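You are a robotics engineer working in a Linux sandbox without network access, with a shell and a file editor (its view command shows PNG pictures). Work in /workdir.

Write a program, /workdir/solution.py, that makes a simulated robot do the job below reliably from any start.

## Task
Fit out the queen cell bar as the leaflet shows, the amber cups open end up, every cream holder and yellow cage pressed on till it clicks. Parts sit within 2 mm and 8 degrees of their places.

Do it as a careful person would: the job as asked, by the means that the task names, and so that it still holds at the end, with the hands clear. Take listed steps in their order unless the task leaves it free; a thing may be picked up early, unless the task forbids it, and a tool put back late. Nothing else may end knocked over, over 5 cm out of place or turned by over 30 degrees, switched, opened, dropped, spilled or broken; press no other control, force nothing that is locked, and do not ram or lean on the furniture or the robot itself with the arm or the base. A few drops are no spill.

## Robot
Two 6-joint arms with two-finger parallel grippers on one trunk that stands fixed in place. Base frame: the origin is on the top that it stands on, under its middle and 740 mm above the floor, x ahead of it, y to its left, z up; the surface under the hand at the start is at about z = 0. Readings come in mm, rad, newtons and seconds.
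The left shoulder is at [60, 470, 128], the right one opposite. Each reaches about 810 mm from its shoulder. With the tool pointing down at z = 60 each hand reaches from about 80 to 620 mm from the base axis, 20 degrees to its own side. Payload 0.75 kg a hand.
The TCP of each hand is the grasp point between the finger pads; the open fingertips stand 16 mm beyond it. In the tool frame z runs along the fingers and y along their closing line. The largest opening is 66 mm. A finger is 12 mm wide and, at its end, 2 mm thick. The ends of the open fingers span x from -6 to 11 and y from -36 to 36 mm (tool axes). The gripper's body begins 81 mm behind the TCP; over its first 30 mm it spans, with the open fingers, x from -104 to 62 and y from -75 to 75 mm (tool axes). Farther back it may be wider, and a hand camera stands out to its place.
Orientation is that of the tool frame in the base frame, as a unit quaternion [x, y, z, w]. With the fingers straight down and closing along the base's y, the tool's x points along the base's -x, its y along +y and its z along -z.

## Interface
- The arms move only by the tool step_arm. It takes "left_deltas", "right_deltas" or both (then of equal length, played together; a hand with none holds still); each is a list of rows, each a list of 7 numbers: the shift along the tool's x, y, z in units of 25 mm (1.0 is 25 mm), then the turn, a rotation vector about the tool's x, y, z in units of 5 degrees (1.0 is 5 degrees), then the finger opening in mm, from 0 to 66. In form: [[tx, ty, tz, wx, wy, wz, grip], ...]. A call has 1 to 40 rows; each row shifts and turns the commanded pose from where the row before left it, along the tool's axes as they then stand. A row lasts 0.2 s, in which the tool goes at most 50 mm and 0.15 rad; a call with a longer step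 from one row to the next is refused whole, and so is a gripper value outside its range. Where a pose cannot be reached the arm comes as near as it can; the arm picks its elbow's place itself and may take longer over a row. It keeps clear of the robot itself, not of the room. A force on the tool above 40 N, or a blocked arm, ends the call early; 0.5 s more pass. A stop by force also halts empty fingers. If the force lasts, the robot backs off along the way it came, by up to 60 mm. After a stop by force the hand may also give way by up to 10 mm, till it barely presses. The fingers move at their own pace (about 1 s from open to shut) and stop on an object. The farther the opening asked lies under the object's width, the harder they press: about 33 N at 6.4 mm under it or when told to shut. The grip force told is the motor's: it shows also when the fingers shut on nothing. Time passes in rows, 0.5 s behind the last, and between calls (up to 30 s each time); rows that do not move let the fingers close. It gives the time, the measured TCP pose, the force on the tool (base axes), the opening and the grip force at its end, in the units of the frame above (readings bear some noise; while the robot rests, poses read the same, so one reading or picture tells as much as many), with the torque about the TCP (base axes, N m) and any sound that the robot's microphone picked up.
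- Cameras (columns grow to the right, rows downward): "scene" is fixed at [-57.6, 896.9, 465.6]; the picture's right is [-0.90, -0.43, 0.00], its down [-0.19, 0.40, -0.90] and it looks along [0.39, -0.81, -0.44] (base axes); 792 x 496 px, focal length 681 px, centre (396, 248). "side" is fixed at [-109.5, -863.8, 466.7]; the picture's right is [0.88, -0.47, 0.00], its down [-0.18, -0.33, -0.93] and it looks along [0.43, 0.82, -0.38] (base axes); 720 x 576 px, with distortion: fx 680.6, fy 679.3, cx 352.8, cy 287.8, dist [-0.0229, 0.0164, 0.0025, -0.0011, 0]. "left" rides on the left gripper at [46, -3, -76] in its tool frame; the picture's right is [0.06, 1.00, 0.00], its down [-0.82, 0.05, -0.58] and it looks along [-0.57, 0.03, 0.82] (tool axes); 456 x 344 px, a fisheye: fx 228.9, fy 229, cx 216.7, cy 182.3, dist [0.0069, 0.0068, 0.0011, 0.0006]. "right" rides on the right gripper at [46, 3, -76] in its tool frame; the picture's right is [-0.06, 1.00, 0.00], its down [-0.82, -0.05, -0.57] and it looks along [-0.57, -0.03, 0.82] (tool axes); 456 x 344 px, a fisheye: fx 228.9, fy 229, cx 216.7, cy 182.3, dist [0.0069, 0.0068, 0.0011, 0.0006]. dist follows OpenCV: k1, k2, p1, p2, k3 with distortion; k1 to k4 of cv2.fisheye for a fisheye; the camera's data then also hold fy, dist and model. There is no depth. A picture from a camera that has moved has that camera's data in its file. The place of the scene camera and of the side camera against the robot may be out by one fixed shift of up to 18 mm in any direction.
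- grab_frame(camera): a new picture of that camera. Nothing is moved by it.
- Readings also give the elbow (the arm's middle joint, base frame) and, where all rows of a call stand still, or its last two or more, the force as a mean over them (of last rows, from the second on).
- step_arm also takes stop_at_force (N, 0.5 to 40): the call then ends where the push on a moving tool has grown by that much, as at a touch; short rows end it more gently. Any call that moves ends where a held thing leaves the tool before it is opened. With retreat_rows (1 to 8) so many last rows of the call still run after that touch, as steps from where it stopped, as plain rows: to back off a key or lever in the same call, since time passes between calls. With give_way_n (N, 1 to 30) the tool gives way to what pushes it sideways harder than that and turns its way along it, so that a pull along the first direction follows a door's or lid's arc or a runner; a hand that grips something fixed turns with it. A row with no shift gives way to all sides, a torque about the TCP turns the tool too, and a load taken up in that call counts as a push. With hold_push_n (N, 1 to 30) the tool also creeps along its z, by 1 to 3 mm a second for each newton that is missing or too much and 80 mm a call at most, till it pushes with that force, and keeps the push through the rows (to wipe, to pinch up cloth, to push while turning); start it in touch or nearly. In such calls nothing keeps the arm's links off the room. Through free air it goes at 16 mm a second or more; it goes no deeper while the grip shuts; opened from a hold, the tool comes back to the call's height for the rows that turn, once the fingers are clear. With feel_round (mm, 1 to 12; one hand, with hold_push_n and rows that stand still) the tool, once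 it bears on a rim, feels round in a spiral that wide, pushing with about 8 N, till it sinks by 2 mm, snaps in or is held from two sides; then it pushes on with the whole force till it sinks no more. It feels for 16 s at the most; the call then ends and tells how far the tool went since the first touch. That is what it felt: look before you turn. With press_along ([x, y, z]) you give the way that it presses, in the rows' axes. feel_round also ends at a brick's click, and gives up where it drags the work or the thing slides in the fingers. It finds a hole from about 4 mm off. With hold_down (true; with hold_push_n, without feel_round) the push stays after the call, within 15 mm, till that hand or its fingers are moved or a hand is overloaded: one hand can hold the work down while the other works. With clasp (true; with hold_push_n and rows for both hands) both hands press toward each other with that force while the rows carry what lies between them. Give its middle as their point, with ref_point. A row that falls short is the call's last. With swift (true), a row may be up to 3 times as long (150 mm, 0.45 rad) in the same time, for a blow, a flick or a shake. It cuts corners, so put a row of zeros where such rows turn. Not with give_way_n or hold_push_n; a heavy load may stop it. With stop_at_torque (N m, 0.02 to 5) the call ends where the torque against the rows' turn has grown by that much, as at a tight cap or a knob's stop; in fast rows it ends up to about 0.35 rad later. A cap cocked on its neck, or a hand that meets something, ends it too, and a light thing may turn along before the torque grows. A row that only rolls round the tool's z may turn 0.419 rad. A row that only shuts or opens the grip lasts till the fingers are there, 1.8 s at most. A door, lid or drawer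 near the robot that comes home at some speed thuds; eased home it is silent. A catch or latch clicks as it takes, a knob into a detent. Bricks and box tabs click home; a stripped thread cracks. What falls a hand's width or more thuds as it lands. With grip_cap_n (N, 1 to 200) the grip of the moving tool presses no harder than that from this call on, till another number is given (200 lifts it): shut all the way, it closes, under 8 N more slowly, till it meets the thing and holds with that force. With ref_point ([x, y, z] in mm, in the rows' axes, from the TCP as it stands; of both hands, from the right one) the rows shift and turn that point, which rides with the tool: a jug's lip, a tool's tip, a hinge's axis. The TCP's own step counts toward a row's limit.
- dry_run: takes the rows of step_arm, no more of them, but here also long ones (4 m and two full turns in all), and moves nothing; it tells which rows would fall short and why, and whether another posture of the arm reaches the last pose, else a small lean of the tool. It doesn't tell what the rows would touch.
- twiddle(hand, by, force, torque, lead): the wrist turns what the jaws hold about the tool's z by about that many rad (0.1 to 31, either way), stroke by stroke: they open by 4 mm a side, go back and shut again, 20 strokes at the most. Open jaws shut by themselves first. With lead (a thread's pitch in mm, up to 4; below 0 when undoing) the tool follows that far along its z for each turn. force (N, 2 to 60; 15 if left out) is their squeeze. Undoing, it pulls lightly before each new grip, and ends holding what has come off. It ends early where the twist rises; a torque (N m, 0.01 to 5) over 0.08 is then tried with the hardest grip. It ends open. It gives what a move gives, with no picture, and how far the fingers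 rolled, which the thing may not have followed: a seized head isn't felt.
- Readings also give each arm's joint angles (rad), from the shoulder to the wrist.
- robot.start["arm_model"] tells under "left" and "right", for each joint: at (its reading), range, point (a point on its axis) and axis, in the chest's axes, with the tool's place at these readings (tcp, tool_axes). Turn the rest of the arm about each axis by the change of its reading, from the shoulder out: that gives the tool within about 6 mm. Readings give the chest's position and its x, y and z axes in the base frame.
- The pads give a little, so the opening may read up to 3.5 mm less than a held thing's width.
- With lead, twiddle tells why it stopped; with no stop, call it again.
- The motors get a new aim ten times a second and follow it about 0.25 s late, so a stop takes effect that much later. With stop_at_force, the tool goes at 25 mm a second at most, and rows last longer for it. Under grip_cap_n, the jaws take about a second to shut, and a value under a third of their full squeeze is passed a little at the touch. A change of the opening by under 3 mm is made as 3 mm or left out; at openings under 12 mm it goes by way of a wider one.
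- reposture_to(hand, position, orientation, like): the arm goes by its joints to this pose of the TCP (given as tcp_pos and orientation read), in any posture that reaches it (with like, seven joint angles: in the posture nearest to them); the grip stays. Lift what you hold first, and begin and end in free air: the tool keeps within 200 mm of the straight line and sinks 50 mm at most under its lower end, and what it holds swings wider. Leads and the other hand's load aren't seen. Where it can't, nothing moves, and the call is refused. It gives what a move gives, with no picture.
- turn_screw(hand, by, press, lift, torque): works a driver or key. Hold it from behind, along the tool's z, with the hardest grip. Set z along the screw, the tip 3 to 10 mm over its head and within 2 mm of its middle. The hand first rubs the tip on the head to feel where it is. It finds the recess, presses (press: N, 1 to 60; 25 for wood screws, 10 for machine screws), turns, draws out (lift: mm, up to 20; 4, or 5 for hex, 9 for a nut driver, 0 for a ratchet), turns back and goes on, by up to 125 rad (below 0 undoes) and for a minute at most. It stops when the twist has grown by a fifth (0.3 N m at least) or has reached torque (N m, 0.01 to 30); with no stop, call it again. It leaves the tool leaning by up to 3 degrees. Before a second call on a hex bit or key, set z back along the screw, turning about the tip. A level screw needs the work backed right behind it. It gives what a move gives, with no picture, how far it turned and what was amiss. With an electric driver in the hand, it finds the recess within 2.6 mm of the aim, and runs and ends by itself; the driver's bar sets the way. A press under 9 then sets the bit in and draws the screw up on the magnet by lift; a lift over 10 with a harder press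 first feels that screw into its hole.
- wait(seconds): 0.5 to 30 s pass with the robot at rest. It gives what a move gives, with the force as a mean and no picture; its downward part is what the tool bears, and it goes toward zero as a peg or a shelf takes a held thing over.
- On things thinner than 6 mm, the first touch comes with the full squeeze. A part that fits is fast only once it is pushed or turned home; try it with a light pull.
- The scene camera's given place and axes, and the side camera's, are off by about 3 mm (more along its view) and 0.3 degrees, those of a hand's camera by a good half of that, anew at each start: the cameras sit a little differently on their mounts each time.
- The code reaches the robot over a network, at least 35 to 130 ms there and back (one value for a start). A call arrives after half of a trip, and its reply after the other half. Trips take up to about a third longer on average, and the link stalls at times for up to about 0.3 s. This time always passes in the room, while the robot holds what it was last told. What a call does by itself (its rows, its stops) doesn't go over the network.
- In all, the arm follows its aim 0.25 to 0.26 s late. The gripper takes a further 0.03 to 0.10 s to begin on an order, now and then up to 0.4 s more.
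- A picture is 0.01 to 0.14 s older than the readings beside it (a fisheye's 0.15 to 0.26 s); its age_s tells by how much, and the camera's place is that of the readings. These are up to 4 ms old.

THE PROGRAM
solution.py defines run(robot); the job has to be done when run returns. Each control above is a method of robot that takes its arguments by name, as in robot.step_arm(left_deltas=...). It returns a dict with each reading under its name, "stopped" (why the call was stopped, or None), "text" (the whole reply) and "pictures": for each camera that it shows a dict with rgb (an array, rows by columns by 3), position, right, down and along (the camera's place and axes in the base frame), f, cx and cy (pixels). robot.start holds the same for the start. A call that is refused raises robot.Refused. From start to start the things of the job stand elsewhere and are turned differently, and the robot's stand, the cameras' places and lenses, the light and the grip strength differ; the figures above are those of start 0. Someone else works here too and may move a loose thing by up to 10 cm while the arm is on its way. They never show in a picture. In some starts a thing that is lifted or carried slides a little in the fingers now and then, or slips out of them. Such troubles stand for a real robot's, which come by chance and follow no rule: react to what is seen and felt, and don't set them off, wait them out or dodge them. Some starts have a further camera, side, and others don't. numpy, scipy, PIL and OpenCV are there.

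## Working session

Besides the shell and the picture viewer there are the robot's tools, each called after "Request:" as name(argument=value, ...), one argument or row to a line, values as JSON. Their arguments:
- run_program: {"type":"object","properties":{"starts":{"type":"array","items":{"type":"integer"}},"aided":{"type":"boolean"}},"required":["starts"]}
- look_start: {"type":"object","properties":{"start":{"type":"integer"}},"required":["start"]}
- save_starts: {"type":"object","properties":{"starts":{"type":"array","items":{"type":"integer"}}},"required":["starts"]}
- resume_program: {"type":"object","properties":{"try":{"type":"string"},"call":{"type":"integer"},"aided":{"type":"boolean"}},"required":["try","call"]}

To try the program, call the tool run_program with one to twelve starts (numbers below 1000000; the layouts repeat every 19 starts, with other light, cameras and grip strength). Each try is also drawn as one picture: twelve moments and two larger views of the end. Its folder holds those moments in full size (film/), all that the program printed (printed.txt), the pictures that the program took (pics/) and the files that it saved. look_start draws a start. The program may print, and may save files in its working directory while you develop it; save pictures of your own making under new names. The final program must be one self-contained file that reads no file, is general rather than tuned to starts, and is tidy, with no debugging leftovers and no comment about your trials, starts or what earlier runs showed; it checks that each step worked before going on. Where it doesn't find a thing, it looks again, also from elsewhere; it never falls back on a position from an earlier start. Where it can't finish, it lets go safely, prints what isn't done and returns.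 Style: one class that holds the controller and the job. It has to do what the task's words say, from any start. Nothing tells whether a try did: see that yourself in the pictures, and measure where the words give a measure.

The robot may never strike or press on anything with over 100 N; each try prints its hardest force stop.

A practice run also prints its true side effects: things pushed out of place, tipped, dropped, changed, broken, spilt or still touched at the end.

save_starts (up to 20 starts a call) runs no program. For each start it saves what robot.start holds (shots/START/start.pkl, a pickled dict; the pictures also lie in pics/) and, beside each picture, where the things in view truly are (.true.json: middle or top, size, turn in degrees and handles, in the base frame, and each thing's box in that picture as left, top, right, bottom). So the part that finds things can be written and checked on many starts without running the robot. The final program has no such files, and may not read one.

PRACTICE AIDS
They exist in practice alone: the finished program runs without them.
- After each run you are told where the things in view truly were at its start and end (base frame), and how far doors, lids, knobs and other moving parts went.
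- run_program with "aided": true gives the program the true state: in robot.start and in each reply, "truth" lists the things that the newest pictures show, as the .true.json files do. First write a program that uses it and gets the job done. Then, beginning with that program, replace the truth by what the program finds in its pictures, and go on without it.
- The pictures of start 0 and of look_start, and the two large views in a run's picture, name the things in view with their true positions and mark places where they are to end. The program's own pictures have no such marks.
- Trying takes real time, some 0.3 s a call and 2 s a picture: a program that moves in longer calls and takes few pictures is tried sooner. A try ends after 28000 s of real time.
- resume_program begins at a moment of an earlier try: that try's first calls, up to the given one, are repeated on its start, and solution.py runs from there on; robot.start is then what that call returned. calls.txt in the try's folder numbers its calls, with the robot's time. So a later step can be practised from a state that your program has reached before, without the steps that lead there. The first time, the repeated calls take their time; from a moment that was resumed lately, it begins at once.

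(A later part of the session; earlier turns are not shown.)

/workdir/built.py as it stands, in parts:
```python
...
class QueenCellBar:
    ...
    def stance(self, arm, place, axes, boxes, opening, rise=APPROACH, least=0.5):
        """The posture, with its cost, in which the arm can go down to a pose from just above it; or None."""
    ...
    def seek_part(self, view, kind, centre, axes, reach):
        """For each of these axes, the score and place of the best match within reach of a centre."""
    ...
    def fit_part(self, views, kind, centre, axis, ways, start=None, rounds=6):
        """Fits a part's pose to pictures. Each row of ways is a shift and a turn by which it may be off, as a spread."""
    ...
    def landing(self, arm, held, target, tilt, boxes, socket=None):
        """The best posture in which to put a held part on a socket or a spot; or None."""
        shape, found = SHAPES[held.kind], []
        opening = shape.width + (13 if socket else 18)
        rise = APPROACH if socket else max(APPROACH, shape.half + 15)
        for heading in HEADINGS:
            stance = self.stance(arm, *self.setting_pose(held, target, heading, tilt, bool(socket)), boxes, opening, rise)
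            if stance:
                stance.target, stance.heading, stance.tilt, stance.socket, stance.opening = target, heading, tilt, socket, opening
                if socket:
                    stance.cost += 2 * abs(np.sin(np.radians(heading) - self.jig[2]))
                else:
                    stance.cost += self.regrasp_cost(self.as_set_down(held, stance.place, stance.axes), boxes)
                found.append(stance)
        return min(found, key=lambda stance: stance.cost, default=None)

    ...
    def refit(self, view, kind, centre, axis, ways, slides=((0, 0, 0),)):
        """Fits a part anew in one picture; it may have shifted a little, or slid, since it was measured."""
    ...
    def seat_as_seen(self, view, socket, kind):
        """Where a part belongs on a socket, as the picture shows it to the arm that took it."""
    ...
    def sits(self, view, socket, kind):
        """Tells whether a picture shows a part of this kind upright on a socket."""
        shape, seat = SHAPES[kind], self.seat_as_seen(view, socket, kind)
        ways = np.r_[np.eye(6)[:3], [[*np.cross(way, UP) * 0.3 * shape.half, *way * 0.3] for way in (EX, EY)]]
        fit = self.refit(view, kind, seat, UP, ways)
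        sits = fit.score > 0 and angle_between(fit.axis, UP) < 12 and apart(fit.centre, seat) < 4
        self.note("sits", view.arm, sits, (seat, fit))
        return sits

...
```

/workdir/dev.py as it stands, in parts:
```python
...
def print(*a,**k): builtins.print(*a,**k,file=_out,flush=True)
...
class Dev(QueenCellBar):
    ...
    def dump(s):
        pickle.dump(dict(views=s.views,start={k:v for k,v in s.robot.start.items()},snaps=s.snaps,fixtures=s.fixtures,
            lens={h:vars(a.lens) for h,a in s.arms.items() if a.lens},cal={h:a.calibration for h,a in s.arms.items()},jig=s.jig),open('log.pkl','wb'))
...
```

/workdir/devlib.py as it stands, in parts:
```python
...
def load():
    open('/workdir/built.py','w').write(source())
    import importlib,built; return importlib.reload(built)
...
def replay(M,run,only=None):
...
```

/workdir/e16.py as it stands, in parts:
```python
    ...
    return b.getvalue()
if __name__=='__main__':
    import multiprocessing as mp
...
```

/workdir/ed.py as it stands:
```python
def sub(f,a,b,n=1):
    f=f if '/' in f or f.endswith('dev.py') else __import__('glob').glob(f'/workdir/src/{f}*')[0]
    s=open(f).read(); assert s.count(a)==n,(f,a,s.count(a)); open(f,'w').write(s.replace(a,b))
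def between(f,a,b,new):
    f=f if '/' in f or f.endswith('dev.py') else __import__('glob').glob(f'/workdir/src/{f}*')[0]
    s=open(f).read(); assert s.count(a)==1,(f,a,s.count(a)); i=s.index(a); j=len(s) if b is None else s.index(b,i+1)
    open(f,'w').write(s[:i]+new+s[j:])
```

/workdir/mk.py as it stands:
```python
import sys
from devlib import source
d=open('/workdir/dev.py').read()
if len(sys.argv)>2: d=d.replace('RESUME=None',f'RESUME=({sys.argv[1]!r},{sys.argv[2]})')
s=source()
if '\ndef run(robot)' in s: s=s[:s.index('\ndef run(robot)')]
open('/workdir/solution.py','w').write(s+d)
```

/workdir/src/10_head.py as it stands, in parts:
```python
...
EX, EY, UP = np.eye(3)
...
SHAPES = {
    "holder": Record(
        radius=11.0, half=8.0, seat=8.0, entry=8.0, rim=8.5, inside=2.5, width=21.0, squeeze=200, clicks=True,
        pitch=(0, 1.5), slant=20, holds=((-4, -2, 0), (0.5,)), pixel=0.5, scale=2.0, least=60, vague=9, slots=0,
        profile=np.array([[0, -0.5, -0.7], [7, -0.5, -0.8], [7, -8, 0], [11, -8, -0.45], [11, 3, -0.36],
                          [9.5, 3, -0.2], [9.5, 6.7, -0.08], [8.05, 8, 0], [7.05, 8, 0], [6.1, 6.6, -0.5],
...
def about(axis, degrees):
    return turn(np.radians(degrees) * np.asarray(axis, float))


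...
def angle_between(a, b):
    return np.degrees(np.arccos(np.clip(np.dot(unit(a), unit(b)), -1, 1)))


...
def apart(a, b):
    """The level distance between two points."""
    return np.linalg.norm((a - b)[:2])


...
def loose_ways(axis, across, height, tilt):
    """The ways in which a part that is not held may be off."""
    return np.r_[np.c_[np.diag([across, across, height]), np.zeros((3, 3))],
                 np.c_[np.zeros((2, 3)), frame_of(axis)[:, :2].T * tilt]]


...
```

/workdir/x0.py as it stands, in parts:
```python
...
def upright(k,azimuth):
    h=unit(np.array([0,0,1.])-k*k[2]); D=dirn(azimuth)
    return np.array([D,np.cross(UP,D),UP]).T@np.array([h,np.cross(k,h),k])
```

```bash
cd /workdir && cat > t37.py <<'EOF'
import glob,re,sys,numpy as np
good=[]
for f in sorted(sum([glob.glob(f'runs/{r}_start*/out.txt') for r in sys.argv[1:]],[])):
    for l in open(f):
        m=re.match(r'\[(\d+) v(\d+)\] sits (\w+) \[(.*?)\] t(\d+) sc (-?\d+) ?(T\[(.*?)\] t(\d+) d\[(.*?)\])?',l)
        if not m: continue
        off=np.array(m.group(4).split(),float); 
        if m.group(7):
            T=np.array(m.group(8).split(),float); d=np.array(m.group(10).split(),float); seatz=T[2]+d[2]
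        else: seatz=None
        if seatz is not None and not 48<seatz<56: continue
        ok=seatz is not None and int(m.group(9))<10 and T[2] in (51,52) and np.hypot(*d[:2])<16
        row=(f.split('/')[1],'v'+m.group(2),m.group(3),off,'t'+m.group(5),int(m.group(6)),m.group(7))
        if ok: good.append((int(m.group(6)),int(m.group(5)),np.hypot(*off[:2]),off[2],m.group(3)=='True'))
        if not ok or m.group(3)!='True' or int(m.group(6))<200: print('OK ' if ok else 'BAD',*row)
g=np.array(good); print(len(g),np.percentile(g,[0,2,10,50,90,98,100],axis=0).round(1))
EOF
python3 t37.py 028 027 026; sed -n 1,130p src/50_parts.py
```

```text
BAD 026_start0 v149 False [ 1.4 -0.7 -1.4] t21 264 T[301 -75  53] t21 d[ 1.7  4.9 -1.3]
BAD 026_start0 v150 False [ 0.6 -0.5 -0. ] t21 297 T[301 -75  53] t21 d[ 1.7  4.8 -1. ]
BAD 026_start10 v145 True [1.9 0.2 0.7] t11 379 T[201  25  53] t21 d[-0.9 -0.9 -1.7]
BAD 026_start10 v166 False [ 1.2 -0.1  0.1] t20 261 T[201  25  53] t21 d[ 0.7 -0.  -2. ]
BAD 026_start10 v167 False [ 1.1 -0.3  0.3] t21 297 T[201  25  53] t21 d[ 0.5 -1.  -1.1]
BAD 026_start16 v122 False [-1.7  3.8 -1.1] t23 183 T[250 -19  56] t0 d[ 3.2 -7.1 -4.5]
BAD 026_start16 v123 False [-1.   3.7 -0.8] t25 209 T[250 -19  56] t0 d[ 2.8 -7.2 -4.1]
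OK  026_start16 v197 False [1.3 0.2 1.4] t13 280 T[ 250 -175   51] t0 d[ 3.5 -1.4  0.4]
BAD 028_start23 v118 False [-1.5  0.1  1.3] t3 -99 T[150 -25  52] t0 d[  3.3 -49.5  -1. ]
BAD 028_start23 v119 False [-1.2  0.1 -0.5] t7 -77 T[150 -25  52] t0 d[  3.2 -49.5  -0.8]
BAD 028_start25 v135 False [-1.3  0.5  0.7] t19 255 T[ 250 -224   53] t20 d[ 1.9  0.5 -1.5]
BAD 028_start25 v136 False [-0.2  0.5 -0.9] t19 277 T[ 250 -224   53] t20 d[ 1.6  0.3 -1.4]
BAD 028_start26 v147 False [ 0.7 -0.3  0.7] t24 342 T[301 -75  53] t27 d[ 2.1  0.3 -1.5]
BAD 028_start26 v148 False [ 0.5 -0.3 -0.2] t26 406 T[301 -75  53] t27 d[ 2.   0.3 -1.9]
BAD 028_start28 v122 False [-1.1 -1.7 -1.6] t34 183 T[149 -26  53] t43 d[ 7.1  4.4 -1.7]
BAD 028_start28 v123 False [-1.8 -0.1  0.7] t4 -22 T[149 -26  53] t43 d[ 7.4  4.5 -1.8]
BAD 028_start28 v137 False [-1.  -0.9 -1. ] t30 227 T[149 -26  53] t38 d[ 7.4  4.3 -1.5]
BAD 028_start28 v138 False [-2.  -1.3 -0.9] t23 177 T[149 -26  53] t38 d[ 7.4  4.4 -1.7]
BAD 028_start28 v158 False [ 4.2  3.6 -1. ] t34 -11 T[154 -70  56] t0 d[ 3.3 -2.  -4.7]
BAD 028_start28 v159 False [ 5.6  4.3 -2.6] t65 -80 T[154 -70  56] t0 d[ 3.5 -1.9 -4.8]
BAD 028_start31 v123 False [1.  1.7 0.7] t22 224 T[250 -74  53] t39 d[-0.7 -2.3 -2. ]
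BAD 028_start31 v124 False [1.3 1.8 1.6] t19 154 T[250 -74  53] t39 d[-0.9 -2.4 -2. ]
BAD 028_start32 v126 False [-4.  -0.1 -0.1] t29 196 T[ 294 -126   56] t0 d[ 9.1  3.5 -3.3]
BAD 028_start32 v127 False [-3.5 -0.   0.6] t30 200 T[ 294 -126   56] t0 d[ 9.1  3.1 -4. ]
BAD 028_start35 v121 False [2.9 0.2 0.1] t24 220 T[251 -75  53] t45 d[ 0.7 -1.5 -1.9]
BAD 028_start35 v122 False [ 1.7  0.5 -2.1] t37 230 T[251 -75  53] t45 d[ 0.5 -1.1 -1.8]
BAD 028_start37 v117 False [ 1.  -0.4  0.5] t20 429 T[251  25  53] t24 d[-0.7 -0.9 -1.1]
BAD 028_start37 v118 False [ 1.3 -0.4  2.3] t19 384 T[251  25  53] t24 d[-0.4 -0.4 -1.6]
BAD 028_start37 v130 False [ 1.9 -0.2  1.2] t44 412 T[252 -25  53] t46 d[-2.4 -0.9 -1.3]
BAD 028_start37 v131 False [2.6 0.3 1.2] t37 241 T[252 -25  53] t46 d[-2.2 -0.4 -1.6]
BAD 028_start38 v126 False [ 2.  -0.5  0. ] t26 218 T[301 -25  53] t39 d[ 1.   3.1 -1.5]
BAD 028_start38 v127 True [ 1.7 -0.3  1.1] t7 156 T[301 -25  53] t39 d[ 1.3  2.6 -1.2]
BAD 028_start38 v139 True [ 1.5 -0.3  0.4] t5 184 T[301 -25  53] t39 d[ 1.5  3.  -1.3]
BAD 028_start38 v210 False [ 5.5 -5.8 -1.5] t67 -142 T[300  25  51] t0 d[ 1.6 53.   1.1]
BAD 028_start38 v211 False [ 1.7  3.8 -1.8] t11 -116 T[300  25  51] t0 d[ 1.8 52.8  0.2]
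225 [[ 2.200e+02  1.000e+00  0.000e+00 -1.300e+00  0.000e+00]
 [ 2.410e+02  1.000e+00  1.000e-01 -1.100e+00  1.000e+00]
 [ 2.780e+02  2.000e+00  2.000e-01 -5.000e-01  1.000e+00]
 [ 3.480e+02  4.000e+00  6.000e-01  4.000e-01  1.000e+00]
 [ 4.256e+02  8.000e+00  1.000e+00  1.300e+00  1.000e+00]
 [ 4.500e+02  9.500e+00  1.400e+00  2.300e+00  1.000e+00]
 [ 4.690e+02  1.300e+01  3.000e+00  3.100e+00  1.000e+00]]

    # ------------------------------------------------------------------ measuring a part

    def cut_patch(self, view, kind, centre, margin):
        """The bit of a picture round a place, straightened: likeness to the kind, and lightness, as local contrasts."""
        shape = SHAPES[kind]
        distance, frame = np.linalg.norm(centre - view.eye), frame_of(centre - view.eye)
        count = int((np.hypot(shape.radius, shape.half) + margin) / shape.pixel)
        across = np.moveaxis(np.mgrid[-count:count + 1, -count:count + 1], 0, -1) * shape.pixel
        rays = unit(across @ frame[:, :2].T + distance * frame[:, 2])
        pixels = to_pixels(view.lens, rays @ view.axes)
        tones = sample(view.tones, pixels)
        patch = Record(eye=view.eye, rays=rays, across=across @ frame[:, :2].T, shape=shape,
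                       free=self.is_free(view, pixels).astype(np.float32)[..., None],
                       softness=max(distance / view.lens.focal[0] / shape.pixel, 0.8))
        patch.cover = blur(patch.free, shape.scale / shape.pixel)[..., None] + 1e-6
        alike = likeness(kind, tones)
        if kind == "holder":
            # Where the green board borders on wood, a thin seam has the holder's colour.
            alike = opened(alike, 7)
        patch.seen = self.contrast(patch, np.dstack([alike, tones[..., 0]]))
        patch.seen[..., 1] = 0.4 * np.tanh(patch.seen[..., 1] / 0.4)
        return patch

    @staticmethod
    def contrast(patch, layers):
        return (layers - blur(layers * patch.free, patch.shape.scale / patch.shape.pixel) / patch.cover) * patch.free

    def expected(self, patch, centre, axis):
        layers = render(patch.shape, centre, axis, patch.eye, patch.rays, patch.softness)
        return self.contrast(patch, layers).reshape(-1, layers.shape[-1])

    @staticmethod
    def explain(shape, products, matches):
        """How strong each layer is in the likeness and the lightness, and how much of the picture that explains."""
        strengths, score = [], 0
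        for channel, (usual, spread, noise) in enumerate(LAYER_MODELS):
            weight, prior = (shape.pixel / noise) ** 2, spread ** -2.0
            pulled = matches[..., channel] * weight + prior * usual
            strengths.append(pulled @ np.linalg.inv(products * weight + np.diag(prior)))
            score = score + (strengths[-1] * pulled).sum(-1) - prior @ usual ** 2
        return np.stack(strengths, -1), score

    def seek_part(self, view, kind, centre, axes, reach):
        """For each of these axes, the score and place of the best match within reach of a centre."""
        shape, patch, found = SHAPES[kind], self.cut_patch(view, kind, centre, reach + 3), []
        steps = int(reach / shape.pixel)
        inner = np.s_[steps:len(patch.rays) - steps, steps:len(patch.rays) - steps]
        for axis in axes:
            layers = render(shape, centre, axis, patch.eye, patch.rays[inner], patch.softness)
            layers -= blur(layers, shape.scale / shape.pixel)
            matches = np.array([[cv2.matchTemplate(seen, layer, cv2.TM_CCORR) for seen in cv2.split(patch.seen)]
                                for layer in cv2.split(layers)]).transpose(2, 3, 0, 1)
            scores = self.explain(shape, np.tensordot(layers, layers, [(0, 1)] * 2), matches)[1]
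            i, j = np.unravel_index(scores.argmax(), scores.shape)
            middle = len(patch.rays) // 2 - steps
            found.append((scores[i, j], centre + patch.across[middle + i, middle + j], axis))
        return found

    def fit_part(self, views, kind, centre, axis, ways, start=None, rounds=6):
        """Fits a part's pose to pictures. Each row of ways is a shift and a turn by which it may be off, as a spread."""
        shape, ways = SHAPES[kind], np.array(ways, float)

        def pose_of(x):
            return centre + x @ ways[:, :3], turn(x @ ways[:, 3:]) @ axis

        x = np.zeros(len(ways)) if start is None else start
        patches = [self.cut_patch(view, kind, pose_of(x)[0], 7) for view in views]
        steps = shape.pixel / (np.linalg.norm(ways[:, :3], axis=1) + np.linalg.norm(ways[:, 3:], axis=1) * shape.half)
        noises = np.array([noise for _, _, noise in LAYER_MODELS]) / shape.pixel
        for turn_number in range(rounds):
            normal, slope, scores = np.eye(len(x)), x.copy(), []
            for patch in patches:
                seen, layers = patch.seen.reshape(-1, 2), self.expected(patch, *pose_of(x))
                strengths, score = self.explain(shape, layers.T @ layers, layers.T @ seen)
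                changes = np.array([(self.expected(patch, *pose_of(x + step * e)) - layers) @ strengths / noises / step
                                    for step, e in zip(steps * (-1) ** turn_number, np.eye(len(x)))])
                rim = unit(layers[:, -1])[:, None]
                rates = (changes - rim * (changes * rim).sum(1, keepdims=True)).reshape(len(x), -1)
                normal += rates @ rates.T
                slope += rates @ ((layers @ strengths - seen) / noises).ravel()
                scores.append(score)
            x = x - np.clip(1.4 * np.linalg.solve(normal, slope), -4 * steps, 4 * steps)
        return Record(kind=kind, centre=pose_of(x)[0], axis=pose_of(x)[1], score=sum(scores) - x @ x)

    @staticmethod
    def attitudes(kind):
        """The axes that a part is tried with: upright, upside down, lying every way and, if it is short, tipped."""
        if kind == "cage":
            return [UP, -UP] + [about(UP, azimuth) @ EX for azimuth in range(0, 360, 15)]
        return [UP, -UP] + [about(UP, azimuth) @ about(EY, tilt) @ UP
                            for tilt, step in ((90, 30), (25, 60)) for azimuth in range(0, 360, step)]

    def spot_part(self, view, part):
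        """The best match to a part in one picture, put down along the line of sight on whatever lies there."""
        _, centre, axis = max(self.seek_part(view, part.kind, part.centre, self.attitudes(part.kind), 15 + part.doubt),
                              key=lambda match: match[0])
        ray = view.eye + np.linspace(0.5, 1.3, 160)[:, None] * (centre - view.eye)
        grounded = ray[:, 2] < self.levels(ray) + reach_down(part.kind, axis)
        return Record(kind=part.kind, centre=ray[grounded.argmax()] if grounded.any() else centre, axis=axis)

    def identify(self, views, part):
        """The best fit of a part to several pictures; its lead is that over the best fit that is turned otherwise."""
        axes, guesses = self.attitudes(part.kind), []
        for matches in zip(*(self.seek_part(view, part.kind, part.centre, axes, 9) for view in views)):
            sights = [unit(centre - view.eye) for view, (_, centre, _) in zip(views, matches)]
            flats = [np.eye(3) - np.outer(sight, sight) for sight in sights]
            gaps = sum(flat @ (centre - part.centre) for flat, (_, centre, _) in zip(flats, matches))
            centre = part.centre + np.linalg.solve(sum(flats) + 0.02 * np.eye(3), gaps)
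            miss = sum(((flat @ (match[1] - centre)) ** 2).sum() for flat, match in zip(flats, matches))
            guesses.append((sum(match[0] for match in matches) / (1 + miss / 20), centre, matches[0][2]))
        best = sorted(guesses, key=lambda guess: -guess[0])[:3]
        lying = max((guess for guess in guesses if abs(guess[2][2]) < 0.5), key=lambda guess: guess[0])
        tried = {tuple(axis.round(2) + 0): (centre, axis) for _, centre, axis in
                 [(0, best[0][1], -best[0][2]), guesses[0], lying, *best]}
        fits = sorted((self.fit_part(views, part.kind, centre, axis, loose_ways(axis, 10, 6, 0.3))
                       for centre, axis in tried.values()), key=lambda fit: -fit.score)
        fits[0].lead = fits[0].score - max([fit.score for fit in fits if fit.axis @ fits[0].axis < 0.75] + [0])
        return fits[0]

    def put_to_rest(self, part):
        """Sets a fitted part on what it lies on; its lift is how much higher the arm that saw it finds it."""
        if abs(part.axis[2]) > np.cos(np.radians(12)):
            part.axis = UP * np.sign(part.axis[2])
        foot = part.centre[2] - reach_down(part.kind, part.axis)
        part.lift = min(foot - self.levels(outline_of(part)), key=abs)
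        if abs(part.lift) > 6:
            part.lift = 0.0
        part.centre = part.centre - part.lift * UP
        return part
```

```bash
cd /workdir && sed -n 1,239p src/30_view.py | grep -n "def " ; cat > t38.py <<'EOF'
from devlib import *
import re, multiprocessing as mp
M=load(); UP=M.UP
def one(f):
    rows=[]
    for l in open(f):
        m=re.match(r'\[(\d+) v(\d+)\] sits (\w+) \[(.*?)\] t(\d+) sc (-?\d+) ?(T\[(.*?)\] t(\d+) d\[(.*?)\])?',l)
        if not m or not m.group(7): continue
        T=np.array(m.group(8).split(),float); d=np.array(m.group(10).split(),float)
        if not 48<T[2]+d[2]<56: continue
        ok=int(m.group(9))<10 and T[2] in (51,52) and np.hypot(*d[:2])<16
        rows.append((int(m.group(2)),ok,int(m.group(9)),T+d))
    if not rows: return []
    run=f.split('/')[1]; J,V,L=replay(M,run,[r[0] for r in rows]); J.note=lambda *a:None; out=[]
    for i,ok,tt,c in rows:
        v=V[i]; kind='cup'; shape=M.SHAPES[kind]
        for s,st in zip(J.sockets,v.e['stacks']): s.stack=list(st)
        sock=min(J.sockets,key=lambda s:M.apart(J.seat(s),c)); v.arm.held=None
        seat=J.seat_as_seen(v,sock,kind)
        ways=np.r_[np.eye(6)[:3],[[*np.cross(way,UP)*0.3*shape.half,*way*0.3] for way in (M.EX,M.EY)]]
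        fit=J.refit(v,kind,seat,UP,ways)
        tipped=[M.about(UP,a)@M.about(M.EY,32)@UP for a in range(0,360,45)]
        ms=sorted(J.seek_part(v,kind,seat+UP,tipped,5),key=lambda m:-m[0])[:2]
        rs=[J.fit_part([v],kind,c,a,M.loose_ways(a,1.5,1.5,0.2)) for _,c,a in ms]
        r=max(rs,key=lambda r:r.score)
        out.append((run,i,ok,tt,fit.score,M.angle_between(fit.axis,UP),M.apart(fit.centre,seat),r.score,M.angle_between(r.axis,UP),M.apart(r.centre,seat)))
    return out
if __name__=='__main__':
    fs=sorted(sum([glob.glob(f'runs/{r}_start*/out.txt') for r in sys.argv[1:]],[]))
    with mp.Pool(2) as p: R=sum(p.map(one,fs),[])
    pickle.dump(R,open('/tmp/sits.pkl','wb'))
    for r in R:
        best=r[4:7] if r[4]>r[7] else r[7:10]
        if not r[2] or best[1]>9 or r[4]<230: print(*r[:4],'up %.0f t%.0f o%.1f | tip %.0f t%.0f o%.1f'%r[4:])
EOF
time python3 t38.py 028 027 026
```

```text
4:    def look(self, arm):
9:    def make_view(self, arm, picture):
26:    def mount(self, arm, calibration=None):
31:    def camera_pose(self, arm, q, calibration=None):
36:    def place_view(self, view):
42:    def tones(self, view):
59:    def free_pixels(self, arm, opening, margin):
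77:    def project(view, points):
81:    def is_free(view, pixels):
85:    def without(self, view, outlines):
93:    def find_edges(view, pixels, normals, reach):
103:    def fit_edges(self, view, points, tangents, brighter, camera, prior, reaches, usable):
105:        def pixels_of(x, these):
131:    def fit_fingers(self, view):
146:    def jig_edges(self, eye):
178:    def jig_frame(jig):
181:    def seat(self, socket, kind=None):
186:    def fit_jig(self, view, jig, spread, search=0):
205:    def calibrate(self):
220:                def gap(unknowns):
236:    def note_jig(self, fit):multiprocessing.pool.RemoteTraceback: 
"""
Traceback (most recent call last):
  File "/workdir/t38.py", line 14, in one
    run=f.split('/')[1]; J,V,L=replay(M,run,[r[0] for r in rows]); J.note=lambda *a:None; out=[]
                               ~~~~~~^^^^^^^^^^^^^^^^^^^^^^^^^^^^
  File "/workdir/devlib.py", line 13, in replay
    L=pickle.load(open(f'/workdir/runs/{run}/log.pkl','rb'))
                  ~~~~^^^^^^^^^^^^^^^^^^^^^^^^^^^^^^^^^^^^^
FileNotFoundError: [Errno 2] No such file or directory: '/workdir/runs/026_start16/log.pkl'
"""

The above exception was the direct cause of the following exception:

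Traceback (most recent call last):
  File "/workdir/t38.py", line 30, in <module>
    with mp.Pool(2) as p: R=sum(p.map(one,fs),[])
                                ~~~~~^^^^^^^^
FileNotFoundError: [Errno 2] No such file or directory: '/workdir/runs/026_start16/log.pkl'

real	0m47.192s
user	1m29.535s
sys	0m2.173s
```

```bash
cd /workdir && sed -i "s|    if not rows: return \[\]|    if not rows or not os.path.exists(f.replace('out.txt','log.pkl')): return []|" t38.py && time python3 t38.py 028 027 026
```

```text
026_start0 149 False 21 up 277 t19 o1.5 | tip 272 t21 o0.7
026_start0 150 False 21 up 306 t21 o0.6 | tip 311 t21 o0.4
026_start0 165 True 3 up 362 t9 o0.9 | tip 368 t14 o0.6
026_start10 145 False 21 up 410 t11 o2.2 | tip 393 t14 o2.4
026_start10 153 True 0 up 375 t6 o0.9 | tip 410 t11 o1.5
026_start10 163 True 0 up 244 t7 o0.8 | tip 266 t29 o2.4
026_start10 166 False 21 up 273 t20 o1.1 | tip 281 t21 o0.7
026_start10 167 False 21 up 364 t22 o1.3 | tip 375 t20 o1.0
026_start10 168 True 0 up 380 t4 o0.7 | tip 418 t9 o1.8
026_start10 179 True 0 up 301 t5 o0.9 | tip 314 t18 o1.6
026_start10 206 True 0 up 263 t10 o1.1 | tip 271 t32 o3.1
026_start11 137 True 0 up 381 t4 o0.8 | tip 415 t11 o1.3
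026_start14 111 True 0 up 354 t6 o0.8 | tip 367 t10 o1.1
026_start14 151 True 0 up 387 t3 o0.4 | tip 387 t12 o0.6
026_start14 152 True 0 up 409 t2 o0.3 | tip 410 t10 o0.9
026_start15 161 True 0 up 304 t10 o1.3 | tip 279 t28 o2.1
026_start15 163 True 0 up 362 t4 o0.5 | tip 365 t14 o1.3
026_start15 164 True 0 up 357 t6 o0.4 | tip 361 t14 o1.6
026_start17 134 True 0 up 306 t6 o0.9 | tip 314 t25 o2.3
026_start17 181 True 0 up 344 t5 o0.2 | tip 347 t13 o1.0
026_start18 124 True 0 up 281 t9 o0.6 | tip 275 t27 o1.8
026_start2 128 True 0 up 319 t9 o1.1 | tip 301 t28 o2.2
026_start3 146 True 0 up 315 t8 o1.2 | tip 318 t26 o2.7
026_start9 112 True 0 up 274 t10 o1.3 | tip 276 t29 o2.6
026_start9 126 True 0 up 395 t9 o0.8 | tip 390 t9 o0.6
026_start9 151 True 0 up 310 t10 o1.1 | tip 313 t28 o2.6
026_start9 154 True 0 up 354 t2 o0.2 | tip 394 t13 o1.0
028_start20 130 True 0 up 312 t7 o3.1 | tip 321 t12 o3.0
028_start20 133 True 1 up 391 t5 o1.0 | tip 392 t21 o2.0
028_start23 118 False 0 up -99 t2 o1.4 | tip -58 t32 o3.3
028_start23 119 False 0 up -78 t7 o1.5 | tip -55 t28 o1.8
028_start24 133 True 1 up 373 t2 o1.1 | tip 377 t10 o1.3
028_start24 140 True 0 up 322 t10 o1.1 | tip 258 t18 o1.7
028_start25 126 True 0 up 400 t2 o0.5 | tip 404 t13 o1.6
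028_start25 135 False 20 up 267 t20 o0.9 | tip 331 t25 o0.4
028_start25 136 False 20 up 292 t21 o0.5 | tip 324 t25 o0.6
028_start25 149 True 0 up 406 t5 o0.5 | tip 428 t13 o0.9
028_start25 150 True 0 up 322 t6 o0.7 | tip 332 t26 o2.6
028_start25 153 True 0 up 411 t5 o0.1 | tip 421 t10 o1.0
028_start26 147 False 27 up 327 t21 o1.1 | tip 398 t25 o1.0
028_start26 148 False 27 up 409 t27 o0.5 | tip 417 t26 o0.5
028_start26 181 True 1 up 395 t1 o1.0 | tip 401 t13 o1.9
028_start26 182 True 1 up 345 t2 o0.6 | tip 355 t19 o2.4
028_start27 127 True 1 up 388 t3 o1.1 | tip 394 t13 o1.8
028_start28 122 False 43 up 175 t34 o2.2 | tip 408 t44 o1.2
028_start28 123 False 43 up -23 t4 o1.3 | tip 410 t46 o1.0
028_start28 137 False 38 up 245 t31 o1.4 | tip 416 t40 o0.6
028_start28 138 False 38 up 193 t26 o1.9 | tip 377 t42 o0.6
028_start28 158 False 0 up -15 t32 o5.2 | tip 141 t28 o6.1
028_start28 159 False 0 up -87 t57 o6.4 | tip 117 t26 o6.2
028_start31 114 True 0 up 380 t4 o0.6 | tip 403 t24 o2.8
028_start31 123 False 39 up 233 t26 o1.5 | tip 430 t36 o0.7
028_start31 124 False 39 up 160 t21 o2.0 | tip 387 t35 o0.5
028_start31 145 True 0 up 320 t10 o1.0 | tip 198 t35 o2.5
028_start31 146 True 0 up 292 t5 o0.8 | tip 344 t11 o0.7
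028_start31 147 True 1 up 313 t4 o1.2 | tip 328 t10 o1.4
028_start31 148 True 0 up 322 t6 o0.7 | tip 324 t17 o1.2
028_start32 104 True 0 up 395 t1 o0.8 | tip 435 t12 o1.7
028_start32 126 False 0 up 193 t28 o4.0 | tip 202 t29 o3.9
028_start32 127 False 0 up 201 t30 o3.6 | tip 208 t32 o3.2
028_start32 141 True 0 up 415 t1 o0.2 | tip 422 t11 o0.7
028_start32 152 True 0 up 447 t6 o0.3 | tip 447 t12 o0.9
028_start35 121 False 45 up 218 t23 o3.0 | tip 381 t42 o1.2
028_start35 122 False 45 up 233 t37 o1.5 | tip 277 t38 o1.4
028_start37 117 False 24 up 429 t20 o1.3 | tip 431 t20 o1.5
028_start37 118 False 24 up 384 t19 o1.3 | tip 410 t19 o1.7
028_start37 130 False 46 up 407 t44 o1.9 | tip 442 t45 o2.0
028_start37 131 False 46 up 245 t33 o2.7 | tip 410 t45 o1.9
028_start37 164 True 0 up 354 t7 o0.8 | tip 365 t15 o1.1
028_start37 165 True 1 up 349 t8 o1.1 | tip 367 t15 o1.7
028_start38 126 False 39 up 217 t26 o2.0 | tip 394 t39 o0.8
028_start38 127 False 39 up 161 t8 o1.5 | tip 399 t38 o1.0
028_start38 139 False 39 up 212 t40 o0.6 | tip 404 t39 o1.0
028_start38 210 False 0 up -136 t71 o7.3 | tip -73 t37 o5.8
028_start38 211 False 0 up -116 t11 o4.1 | tip -55 t30 o4.0
real	0m55.384s
user	1m46.132s
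sys	0m2.121s
```

```bash
cd /workdir && cat > /tmp/p.py <<'EOF'
from ed import *
sub('80','''        sits = fit.score > 0 and angle_between(fit.axis, UP) < 12 and apart(fit.centre, seat) < 4
''','''        if not shape.clicks:
            # A loose fit can wedge aslant, and then half looks like one that stands upright.
            tipped = [about(UP, azimuth) @ about(EY, 32) @ UP for azimuth in range(0, 360, 45)]
            _, centre, axis = max(self.seek_part(view, kind, seat + UP, tipped, 5), key=lambda match: match[0])
            rival = self.fit_part([view], kind, centre, axis, loose_ways(axis, 1.5, 1.5, 0.2))
            fit = rival if rival.score > fit.score + 60 else fit
        sits = fit.score > 0 and angle_between(fit.axis, UP) < 12 and apart(fit.centre, seat) < shape.radius / 3
''')
sub('70','''stance.cost += 2 * abs(np.sin(np.radians(heading) - self.jig[2]))
''','''stance.cost += 2 * abs(np.sin(np.radians(heading) - self.jig[2]))
                    stance.cost += 8 * max(0.8 + arm.crank - stance.q[2], 0)
''')
s=open('t38.py').read()
a=s.index('        seat=J.seat_as'); b=s.index('    return out')
s=s[:a]+"        out.append((run,i,ok,tt,J.sits(v,sock,kind)))\n"+s[b:]
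s=s[:s.index('    for r in R:')]+"    print(len(R),[r for r in R if r[2]!=r[4]])\n"
open('t39.py','w').write(s)
EOF
python3 /tmp/p.py; python3 t39.py 028 027 026
```

```text
247 [('026_start3', 132, np.True_, 4, np.False_), ('028_start20', 130, np.True_, 0, np.False_)]
```

```bash
cd /workdir && python3 mk.py && python3 -c "import ast;ast.parse(open('solution.py').read())" && cat src/30_view.py src/60_survey.py
```

```text
    # ------------------------------------------------------------------ pictures

    def look(self, arm):
        """A picture of this hand's camera, once the arm is at rest."""
        self.send(arm, [], rest=1)
        return self.make_view(arm, self.robot.grab_frame(camera=arm.hand)["pictures"][arm.hand])

    def make_view(self, arm, picture):
        place = np.array(picture["position"], float)
        axes = nearest_rotation(np.array([picture["right"], picture["down"], picture["along"]]).T)
        image = np.asarray(picture["rgb"], np.float32)
        if arm.lens is None:
            tcp, hand_axes = self.chain(arm, arm.q)[:2]
            lens = Record(focal=np.array([picture["f"], picture["fy"]]), dist=list(picture["dist"]),
                          centre=np.array([picture["cx"], picture["cy"]]),
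                          place=hand_axes.T @ (place - tcp), axes=hand_axes.T @ axes)
            lens.rays = to_rays(lens, np.moveaxis(np.indices(image.shape[:2])[::-1], 0, -1))
            arm.lens = lens
        hand_axes = axes @ arm.lens.axes.T
        q = self.refine_joints(arm, arm.q, place - hand_axes @ arm.lens.place, hand_axes, 0.0003)
        view = self.place_view(Record(arm=arm, lens=arm.lens, q=q, image=image, opening=self.opening(arm)))
        view.tones = self.tones(view)
        return view

    def mount(self, arm, calibration=None):
        """The camera's true place and axes in the tool's frame."""
        calibration = arm.calibration if calibration is None else calibration
        return arm.lens.place + calibration[10:13], turn(calibration[13:16]) @ arm.lens.axes

    def camera_pose(self, arm, q, calibration=None):
        tcp, hand_axes = self.pose(arm, q, calibration)
        place, axes = self.mount(arm, calibration)
        return tcp + hand_axes @ place, hand_axes @ axes

    def place_view(self, view):
        """Gives a view the camera pose that the calibration now tells, and a mask of what the fingers leave free."""
        view.eye, view.axes = self.camera_pose(view.arm, view.q)
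        view.free = self.free_pixels(view.arm, view.opening, margin=1.0 if view.arm.finger_fit else 3.5)
        return view

    def tones(self, view):
        """Each pixel's lightness against that of the table, and its redness and blueness against those of wood as light."""
        red, green, blue = np.moveaxis(np.log(blur(view.image, 0.6) + 6), -1, 0)
        tones = np.stack([green, red - green, blue - green], -1)
        wood = view.free & ((view.lens.rays @ view.axes[2]) < -0.6) & (np.abs(tones - WOOD_TONES) < WOOD_TONE_SPREAD).all(-1)
        if wood.sum() > 3000 and len(view.arm.table_tones) < 9:
            view.arm.table_tones.append(np.median(tones[wood], 0))
        tones -= np.median(view.arm.table_tones or [WOOD_TONES], 0).astype(np.float32)
        even = cv2.morphologyEx(blur(green, 1.0), cv2.MORPH_GRADIENT, np.ones((5, 5))) < 0.06
        plain = tones[cv2.erode((wood & even).astype(np.uint8), np.ones((7, 7))) > 0]
        levels = np.arange(-0.2, 0.5, 0.04)
        bands = [plain[np.abs(plain[:, 0] - level) < 0.03] for level in levels]
        curve = np.array([[-0.3, 0, 0]] + [np.median(band, 0) for band in bands if len(band) > 300])
        for channel in (1, 2):
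            tones[..., channel] -= np.interp(tones[..., 0], curve[:, 0], curve[:, channel])
        return tones

    def free_pixels(self, arm, opening, margin):
        eye, axes = self.mount(arm)
        ahead = unit(axes[:, 2] * [1, 0, 1])
        frame = np.array([EY, np.cross(ahead, EY), ahead]).T
        rays = arm.lens.rays @ axes.T @ frame
        across, down = np.moveaxis(rays[..., :2] / np.maximum(rays[..., 2:], 1e-3), -1, 0)
        free = arm.lens.rays[..., 2] > np.cos(np.radians(57))
        for side in (-1, 1):
            outline = ((FINGER_OUTLINE + [0, opening / 2, 0]) * [1, side, 1] - eye) @ frame
            knuckle, near, far, heel = outline[:, :2] / outline[:, 2:] * [side, 1]
            beyond = far + 4 * (heel - far)
            slack = margin / 100
            inner = np.interp(down, [near[1], far[1], beyond[1]], [near[0], far[0], beyond[0]])
            upper = np.interp(side * across, [near[0], knuckle[0]], [near[1], knuckle[1] - 0.01])
            free &= (side * across < inner - slack) | (down < upper - slack)
        return free

    @staticmethod
    def project(view, points):
        return to_pixels(view.lens, (np.asarray(points, float) - view.eye) @ view.axes)

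    @staticmethod
    def is_free(view, pixels):
        return sample(view.free.astype(np.uint8), np.atleast_2d(pixels)[None] if np.ndim(pixels) < 3 else pixels,
                      cv2.INTER_NEAREST).reshape(np.shape(pixels)[:-1]) > 0

    def without(self, view, outlines):
        """The view with what lies within these outlines of points counted as hidden."""
        covered = np.zeros(view.free.shape, np.uint8)
        for outline in outlines:
            cv2.fillConvexPoly(covered, cv2.convexHull(self.project(view, outline).astype(np.int32)), 1)
        return Record(**{**vars(view), "free": view.free & ~ndimage.binary_dilation(covered, iterations=4)})

    @staticmethod
    def find_edges(view, pixels, normals, reach):
        """Along each normal, the offset and height of the steepest rise in brightness."""
        offsets = np.arange(-reach - 1, reach + 1.01, 0.5)
        profiles = sample(view.image[..., 1], pixels[:, None] + offsets[:, None] * normals[:, None], cv2.INTER_CUBIC)
        rises = profiles[:, 2:] - profiles[:, :-2]
        best = rises[:, 1:-1].argmax(1) + 1
        before, peak, after = (rises[np.arange(len(pixels)), best + k] for k in (-1, 0, 1))
        shift = 0.25 * (before - after) / np.minimum(before - 2 * peak + after, -1e-6)
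        return offsets[best + 1] + np.clip(shift, -0.5, 0.5), np.where((peak >= before) & (peak >= after), peak, 0)

    def fit_edges(self, view, points, tangents, brighter, camera, prior, reaches, usable):
        """Fits the six numbers of camera(x) so that the model's edges meet those in the picture."""
        def pixels_of(x, these):
            eye, axes = camera(x)
            return to_pixels(view.lens, (these - eye) @ axes)

        x = np.zeros(6)
        for reach in reaches:
            pixels = pixels_of(x, points)
            normals = unit(pixels_of(x, points + tangents) - pixels)[:, ::-1] * [1, -1]
            normals *= np.sign(((pixels_of(x, points + brighter) - pixels) * normals).sum(1))[:, None]
            offsets, rises = self.find_edges(view, pixels, normals, reach)
            tried = usable(pixels + normals * (reach + 1)) & usable(pixels - normals * (reach + 1))
            good = tried & (rises > 4)
            if good.sum() < 12:
                return None
            found = (pixels + normals * offsets[:, None])[good]
            for _ in range(4):
                gaps, rates = jacobian(lambda y: ((pixels_of(y, points[good]) - found) * normals[good]).sum(1),
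                                       x, [1e-2] * 3 + [1e-4] * 3)
                weights = 1 / (1 + (gaps / (reach / 4)) ** 2) / (0.5 * reach) ** 2
                information = rates.T @ (rates * weights[:, None])
                x = x - np.linalg.solve(information + prior, rates.T @ (gaps * weights) + prior @ x)
        close = (np.abs(gaps) < 0.7).sum()
        return Record(x=x, information=information, prior=prior, count=close, share=close / tried.sum())

    # ------------------------------------------------------------------ the jig and the calibration

    def fit_fingers(self, view):
        """Finds from the open fingers' outline how the camera sits on the gripper."""
        points, tangents, outward = [], [], []
        for side in (-1, 1):
            outline = (FINGER_OUTLINE + [0, view.opening / 2, 0]) * [1, side, 1]
            for a, b, shares, away in ((0, 1, np.linspace(0.35, 0.95, 14), EX), (1, 2, np.linspace(0.25, 0.75, 5), -side * EY),
                                       (2, 3, np.linspace(0.05, 0.8, 18), -side * EY)):
                points += [outline[a] + share * (outline[b] - outline[a]) for share in shares]
                tangents += [unit(outline[b] - outline[a])] * len(shares)
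                outward += [away] * len(shares)
        arm = view.arm
        return self.fit_edges(view, np.array(points), np.array(tangents), np.array(outward),
                              lambda x: self.mount(arm, np.r_[np.zeros(10), x]), np.diag(CALIBRATION_SPREAD[10:] ** -2),
                              (12, 6, 3, 2), lambda pixels: np.ones(len(pixels), bool))

    def jig_edges(self, eye):
        """Points on the jig's contrasting edges that an eye sees, their directions and their brighter sides."""
        base_ys = np.arange(-140, 141, 5.0)
        gap_ys = np.r_[[y + d for y in (-50, 0, 50) for d in range(-9, 10, 3)],
                       [y + d for y in (-98, 98) for d in range(-6, 7, 3)]]
        across = np.arange(-9, 10, 3.0)
        edges = [(0, 0, -1, base_ys[np.abs(base_ys) > 48], 1), (0, 0, 1, base_ys, 1)]
        for side in (-1, 1):
            edges += [(0, 1, side, np.arange(-30, 31, 5.0), 1), (1, 0, side, gap_ys, -1), (1, 1, side, across, -1)]
            edges += [(plate, 1, side, across, 1) for plate in range(2, 6)]
            for clamp in (6, 7):
                edges += [(clamp, 1, side, np.array([-25, -22, -19, 19, 22, 25]), -1),
                          (clamp, 0, side, np.arange(-5, 6, 3.3), -1)]
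        points, outward, brighter, owners = [], [], [], []
        for block, axis, side, spots, sign in edges:
            middle, half_x, half_y, foot, top = JIG_BOXES[block]
            normal = side * np.eye(3)[axis]
            face = middle * EY + normal * (half_x, half_y)[axis]
            height = foot if (eye - face) @ normal > 0 else top
            points += [face + spot * np.eye(3)[1 - axis] + height * UP for spot in spots]
            outward += [normal] * len(spots)
            brighter += [sign * normal] * len(spots)
            owners += [block] * len(spots)
        points, owners, seen = np.array(points), np.array(owners), np.ones(len(points), bool)
        stacks = [block for socket in self.sockets for block in self.stack_blocks(socket)]
        for block, (middle, half_x, half_y, foot, top) in enumerate([*JIG_BOXES, *stacks]):
            margin = np.where((owners == block) | (block < 2) | ((owners == 1) & (block < 6)), -0.2, 1.0)[:, None]
            seen &= ~rays_hit_box(points, eye, np.array([-half_x, middle - half_y, foot]) - margin,
                                  np.array([half_x, middle + half_y, top]) + margin)
        return points[seen], np.cross(UP, np.array(outward)[seen]), np.array(brighter)[seen]

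    @staticmethod
    def jig_frame(jig):
        return np.array([jig[0], jig[1], 0.0]), turn(UP * jig[2])

    def seat(self, socket, kind=None):
        """The middle of a part of this kind when it sits on a socket; without a kind, that of the plate."""
        origin, axes = self.jig_frame(self.jig)
        return origin + axes @ [0, socket.y, PLATE_TOP + (SHAPES[kind].seat if kind else 0)]

    def fit_jig(self, view, jig, spread, search=0):
        """The camera's pose in the jig's frame; spread is how far (mm, rad) it may be from the expected one."""
        origin, jig_axes = self.jig_frame(jig)
        eye, axes = jig_axes.T @ (view.eye - origin), jig_axes.T @ view.axes
        points, tangents, brighter = self.jig_edges(eye)
        if search:
            shifts = np.array(list(itertools.product(range(-search, search + 1), repeat=2)))
            sides = [to_pixels(view.lens, (points + 3 * sign * brighter - eye) @ axes) + shifts[:, None] for sign in (1, -1)]
            contrast = sample(view.image[..., 1], sides[0]) - sample(view.image[..., 1], sides[1])
            du, dv = shifts[(contrast * self.is_free(view, sides[0]) * self.is_free(view, sides[1])).sum(1).argmax()]
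            axes = axes @ turn(np.array([dv, -du, 0]) / view.lens.focal[0])
        fit = self.fit_edges(view, points, tangents, brighter, lambda x: (eye + x[:3], turn(x[3:]) @ axes),
                             np.diag(np.repeat(spread, 3) ** -2.0), (5, 4, 3, 2, 1.5) if search else (4, 2.5, 1.5),
                             lambda pixels: self.is_free(view, pixels))
        if fit is None or fit.count < 45 or fit.share < 0.6:
            return None
        fit.eye, fit.axes, fit.arm, fit.q = eye + fit.x[:3], turn(fit.x[3:]) @ axes, view.arm, view.q
        return fit

    def calibrate(self):
        """Solves for both arms' errors and the jig's place from all sightings of the jig and the fingers."""
        size = len(CALIBRATION_SPREAD)
        state = np.r_[self.arms["left"].calibration, self.arms["right"].calibration, self.jig]
        prior = np.diag(np.r_[CALIBRATION_SPREAD, CALIBRATION_SPREAD, 1e3, 1e3, 1.0] ** -2.0)
        scatter = np.diag(np.repeat([0.4, 0.0015], 3) ** 2)
        steps = np.r_[CALIBRATION_SPREAD * 1e-3, 1e-2, 1e-2, 1e-5]
        for _ in range(3):
            normal, slope = prior.copy(), prior @ np.r_[state[:-3], 0, 0, 0]
            for k, arm in enumerate(self.arms.values()):
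                if arm.finger_fit:
                    own = slice(k * size + 10, k * size + 16)
                    normal[own, own] += arm.finger_fit.information
                    slope[own] += arm.finger_fit.information @ (state[own] - arm.finger_fit.x)
            for fit in self.jig_sightings:
                def gap(unknowns):
                    eye, axes = self.camera_pose(fit.arm, fit.q, unknowns[:size])
                    origin, jig_axes = self.jig_frame(unknowns[size:])
                    return np.r_[jig_axes.T @ (eye - origin) - fit.eye, turn_of(jig_axes.T @ axes @ fit.axes.T)]

                own = np.r_[np.arange(size) + size * HANDS.index(fit.arm.hand), 2 * size + np.arange(3)]
                error, rates = jacobian(gap, state[own], steps)
                weight = np.linalg.inv(np.linalg.inv(fit.information + 1e-6 * np.eye(6)) + scatter)
                fit.misfit = error @ weight @ error
                weight /= 1 + fit.misfit / 200 if len(self.jig_sightings) > 6 and fit.settled else 1
                fit.settled = True
                normal[np.ix_(own, own)] += rates.T @ weight @ rates
                slope[own] += rates.T @ weight @ error
            state = state - np.linalg.solve(normal, slope)
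        self.arms["left"].calibration, self.arms["right"].calibration, self.jig = np.split(state, [size, 2 * size])

    def note_jig(self, fit):
        fit.settled = False
        self.jig_sightings.append(fit)
        self.calibrate()

    # ------------------------------------------------------------------ getting to know the table

    def get_ready(self):
        """Learns how each camera sits on its gripper and takes both arms out of the way."""
        for arm in self.arms.values():
            self.reposture(arm, arm.q)
            self.set_grip(arm, 66)
            arm.finger_fit = self.fit_fingers(self.look(arm))
            if arm.finger_fit:
                arm.calibration[10:] = arm.finger_fit.x
            self.park(arm)

    def overview(self, shift=0.0):
        """Pictures of the whole table from above the height of all that stands on it."""
        views = []
        for arm in self.arms.values():
            self.set_grip(arm, 66)
            for x, y, pitch in OVERVIEW_STOPS:
                place = np.array([x + shift, np.sign(arm.shoulder[1]) * (y + shift), 300.0])
                stance = self.stance(arm, place, tool_axes(0, pitch), self.obstacles(), 66, rise=0, least=5)
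                if stance:
                    self.travel(arm, stance.q)
                    views.append(self.look(arm))
        return views

    def plans(self, views, kinds, height, screens=()):
        """The table from above: its likeness to each kind, as the nearest pictures show it past the screens."""
        points = np.dstack([PLAN_GRID, np.full(PLAN_GRID.shape[:2], height)])
        totals, weights = 0, 0.02
        for view in views:
            pixels = self.project(view, points)
            seen = self.is_free(view, pixels)
            if len(screens):
                seen[seen] = ~hidden(points[seen], view.eye, screens)
            weight = seen * (400 / np.linalg.norm(points - view.eye, axis=-1)) ** 6
            totals = totals + weight * np.array([sample(likeness(kind, view.tones), pixels) for kind in kinds])
            weights = weights + weight
        return (totals / weights * self.table).astype(np.float32)

    def seek_table(self, views):
        """Marks the cells of the plan that lie on the table."""
        wood = ndimage.binary_opening(self.plans(views, ["table"], 0)[0] > 0.5, iterations=3)
        regions = ndimage.label(wood)[0]
        if wood.mean() > 0.2:
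            cells = np.argwhere(regions == np.bincount(regions[wood]).argmax())[:, ::-1].astype(np.int32)
            self.table = cv2.fillConvexPoly(np.zeros_like(self.table), cv2.convexHull(cells), 1.0)

    def seek_jig(self, views):
        """The jig's rough place and turn from the picture that shows it best, or None."""
        score, place, yaw = max((best_match(self.plans([view], ["jig"], PLATE_TOP - 5)[0], jig_pattern, 165,
                                            np.arange(-88, 90, 4)) for view in views), key=lambda match: match[0])
        return np.r_[place[:2], np.radians(yaw)] if score > 0.33 else None

    def seek_fixtures(self, views, margin):
        """Puts boxes round the leaflet, the wall behind it and the two boards."""
        score, foot, yaw = best_match(self.plans(views, ["white"], 0)[0], leaflet_pattern, 245, np.arange(-45, 46))
        if score > 0.3:
            axes = about(UP, yaw) @ about(EY, LEAFLET_LEAN)
            self.fixtures["white"] = [box(foot + axes @ [50, 0, 160], axes, np.array([56, LEAFLET_HALF + 8, 165]) + margin),
                                      box([foot[0] + 330, 0, 0], np.eye(3), [100, 1000, 1000])]
        for kind, half in BOARDS.items():
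            board, table = self.plans(views, [kind, "table"], 2 * half[2], self.jig_boxes(JIG_BOXES[:1], 5))
            found = best_match(board - table, functools.partial(slab_pattern, *half[:2], 12), 140, np.arange(-90, 90, 2))
            if found[0] > 1.2:
                self.fixtures[kind] = [box(found[1] + half[2] * UP, about(UP, found[2]), np.array(half) + [margin, margin, 0])]

    def seek_parts(self, views):
        """All that looks like a loose part; what does not lie on the table or the green board is less likely."""
        stacks = [block for socket in self.sockets for block in self.stack_blocks(socket)[1:]]
        screens = self.robot_boxes() + self.fixtures.get("white", []) + self.jig_boxes(stacks, 4)
        plans = self.plans(views, ("far holder", "far cup", "cage", "table", "green"), 10, screens)
        setting = 0.3 + 0.7 * ramp(blur(np.minimum(plans[2:].sum(0), 1), 20 / PLAN_CELL), 0.3, 0.65)
        parts = []
        for (kind, shape), plan in zip(SHAPES.items(), plans):
            long = shape.half > 2 * shape.radius
            half = np.array([shape.half if long else shape.radius, shape.radius])
            scores, yaws = match_plan(plan, functools.partial(slab_pattern, *half, 9), shape.half + 22,
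                                      np.arange(0, 180, 10) if long else [0])
            scores *= np.maximum(setting, 0.8 * long)
            for _ in range(12):
                cell = np.unravel_index(scores.argmax(), scores.shape)
                if scores[cell] < 0.03:
                    break
                axes = about(UP, yaws[cell])
                parts.append(likely_part(kind, np.r_[PLAN_GRID[cell], 10], axes @ EX if long else UP, scores[cell]))
                scores[(np.abs((PLAN_GRID - PLAN_GRID[cell]) @ axes[:2, :2]) < half * 1.4 + 4).all(-1)] = 0
        return parts

    def sight_jig(self, view, spread=(4, 0.02), search=8):
        """Fits the jig in a picture and lets the calibration learn from it."""
        fit = self.fit_jig(view, self.jig, spread, search)
        if fit:
            self.note_jig(fit)
            self.place_view(view)
        return fit

    def calibrate_arm(self, arm):
        """Looks at the jig from postures as unlike as may be, so that the arm's errors show."""
        seen = []
        for attempt in range(16):
            if attempt in (0, 3):
                stances = [stance for socket in self.sockets[::3] for stance in
                           self.vantages([arm], self.seat(socket), (160, 220, 300) if attempt else (230, 320), (-45, -25, 0, 25))]
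            if len(seen) == 11 or not stances:
                break
            novelty = [min([np.linalg.norm((stance.q - q) * [2, 2, 2, 1, 1.5, 0.6]) for q in seen] + [0.8 if attempt < 3 else 2])
                       - 0.2 * stance.cost - stance.distance / 200 for stance in stances]
            stance = stances.pop(int(np.argmax(novelty)))
            self.travel(arm, stance.q)
            view = self.look(arm)
            if self.sight_jig(view, (15, 0.1), 26) if len(seen) < 3 else self.sight_jig(view):
                seen.append(view.q)
        return len(seen) >= 4
```

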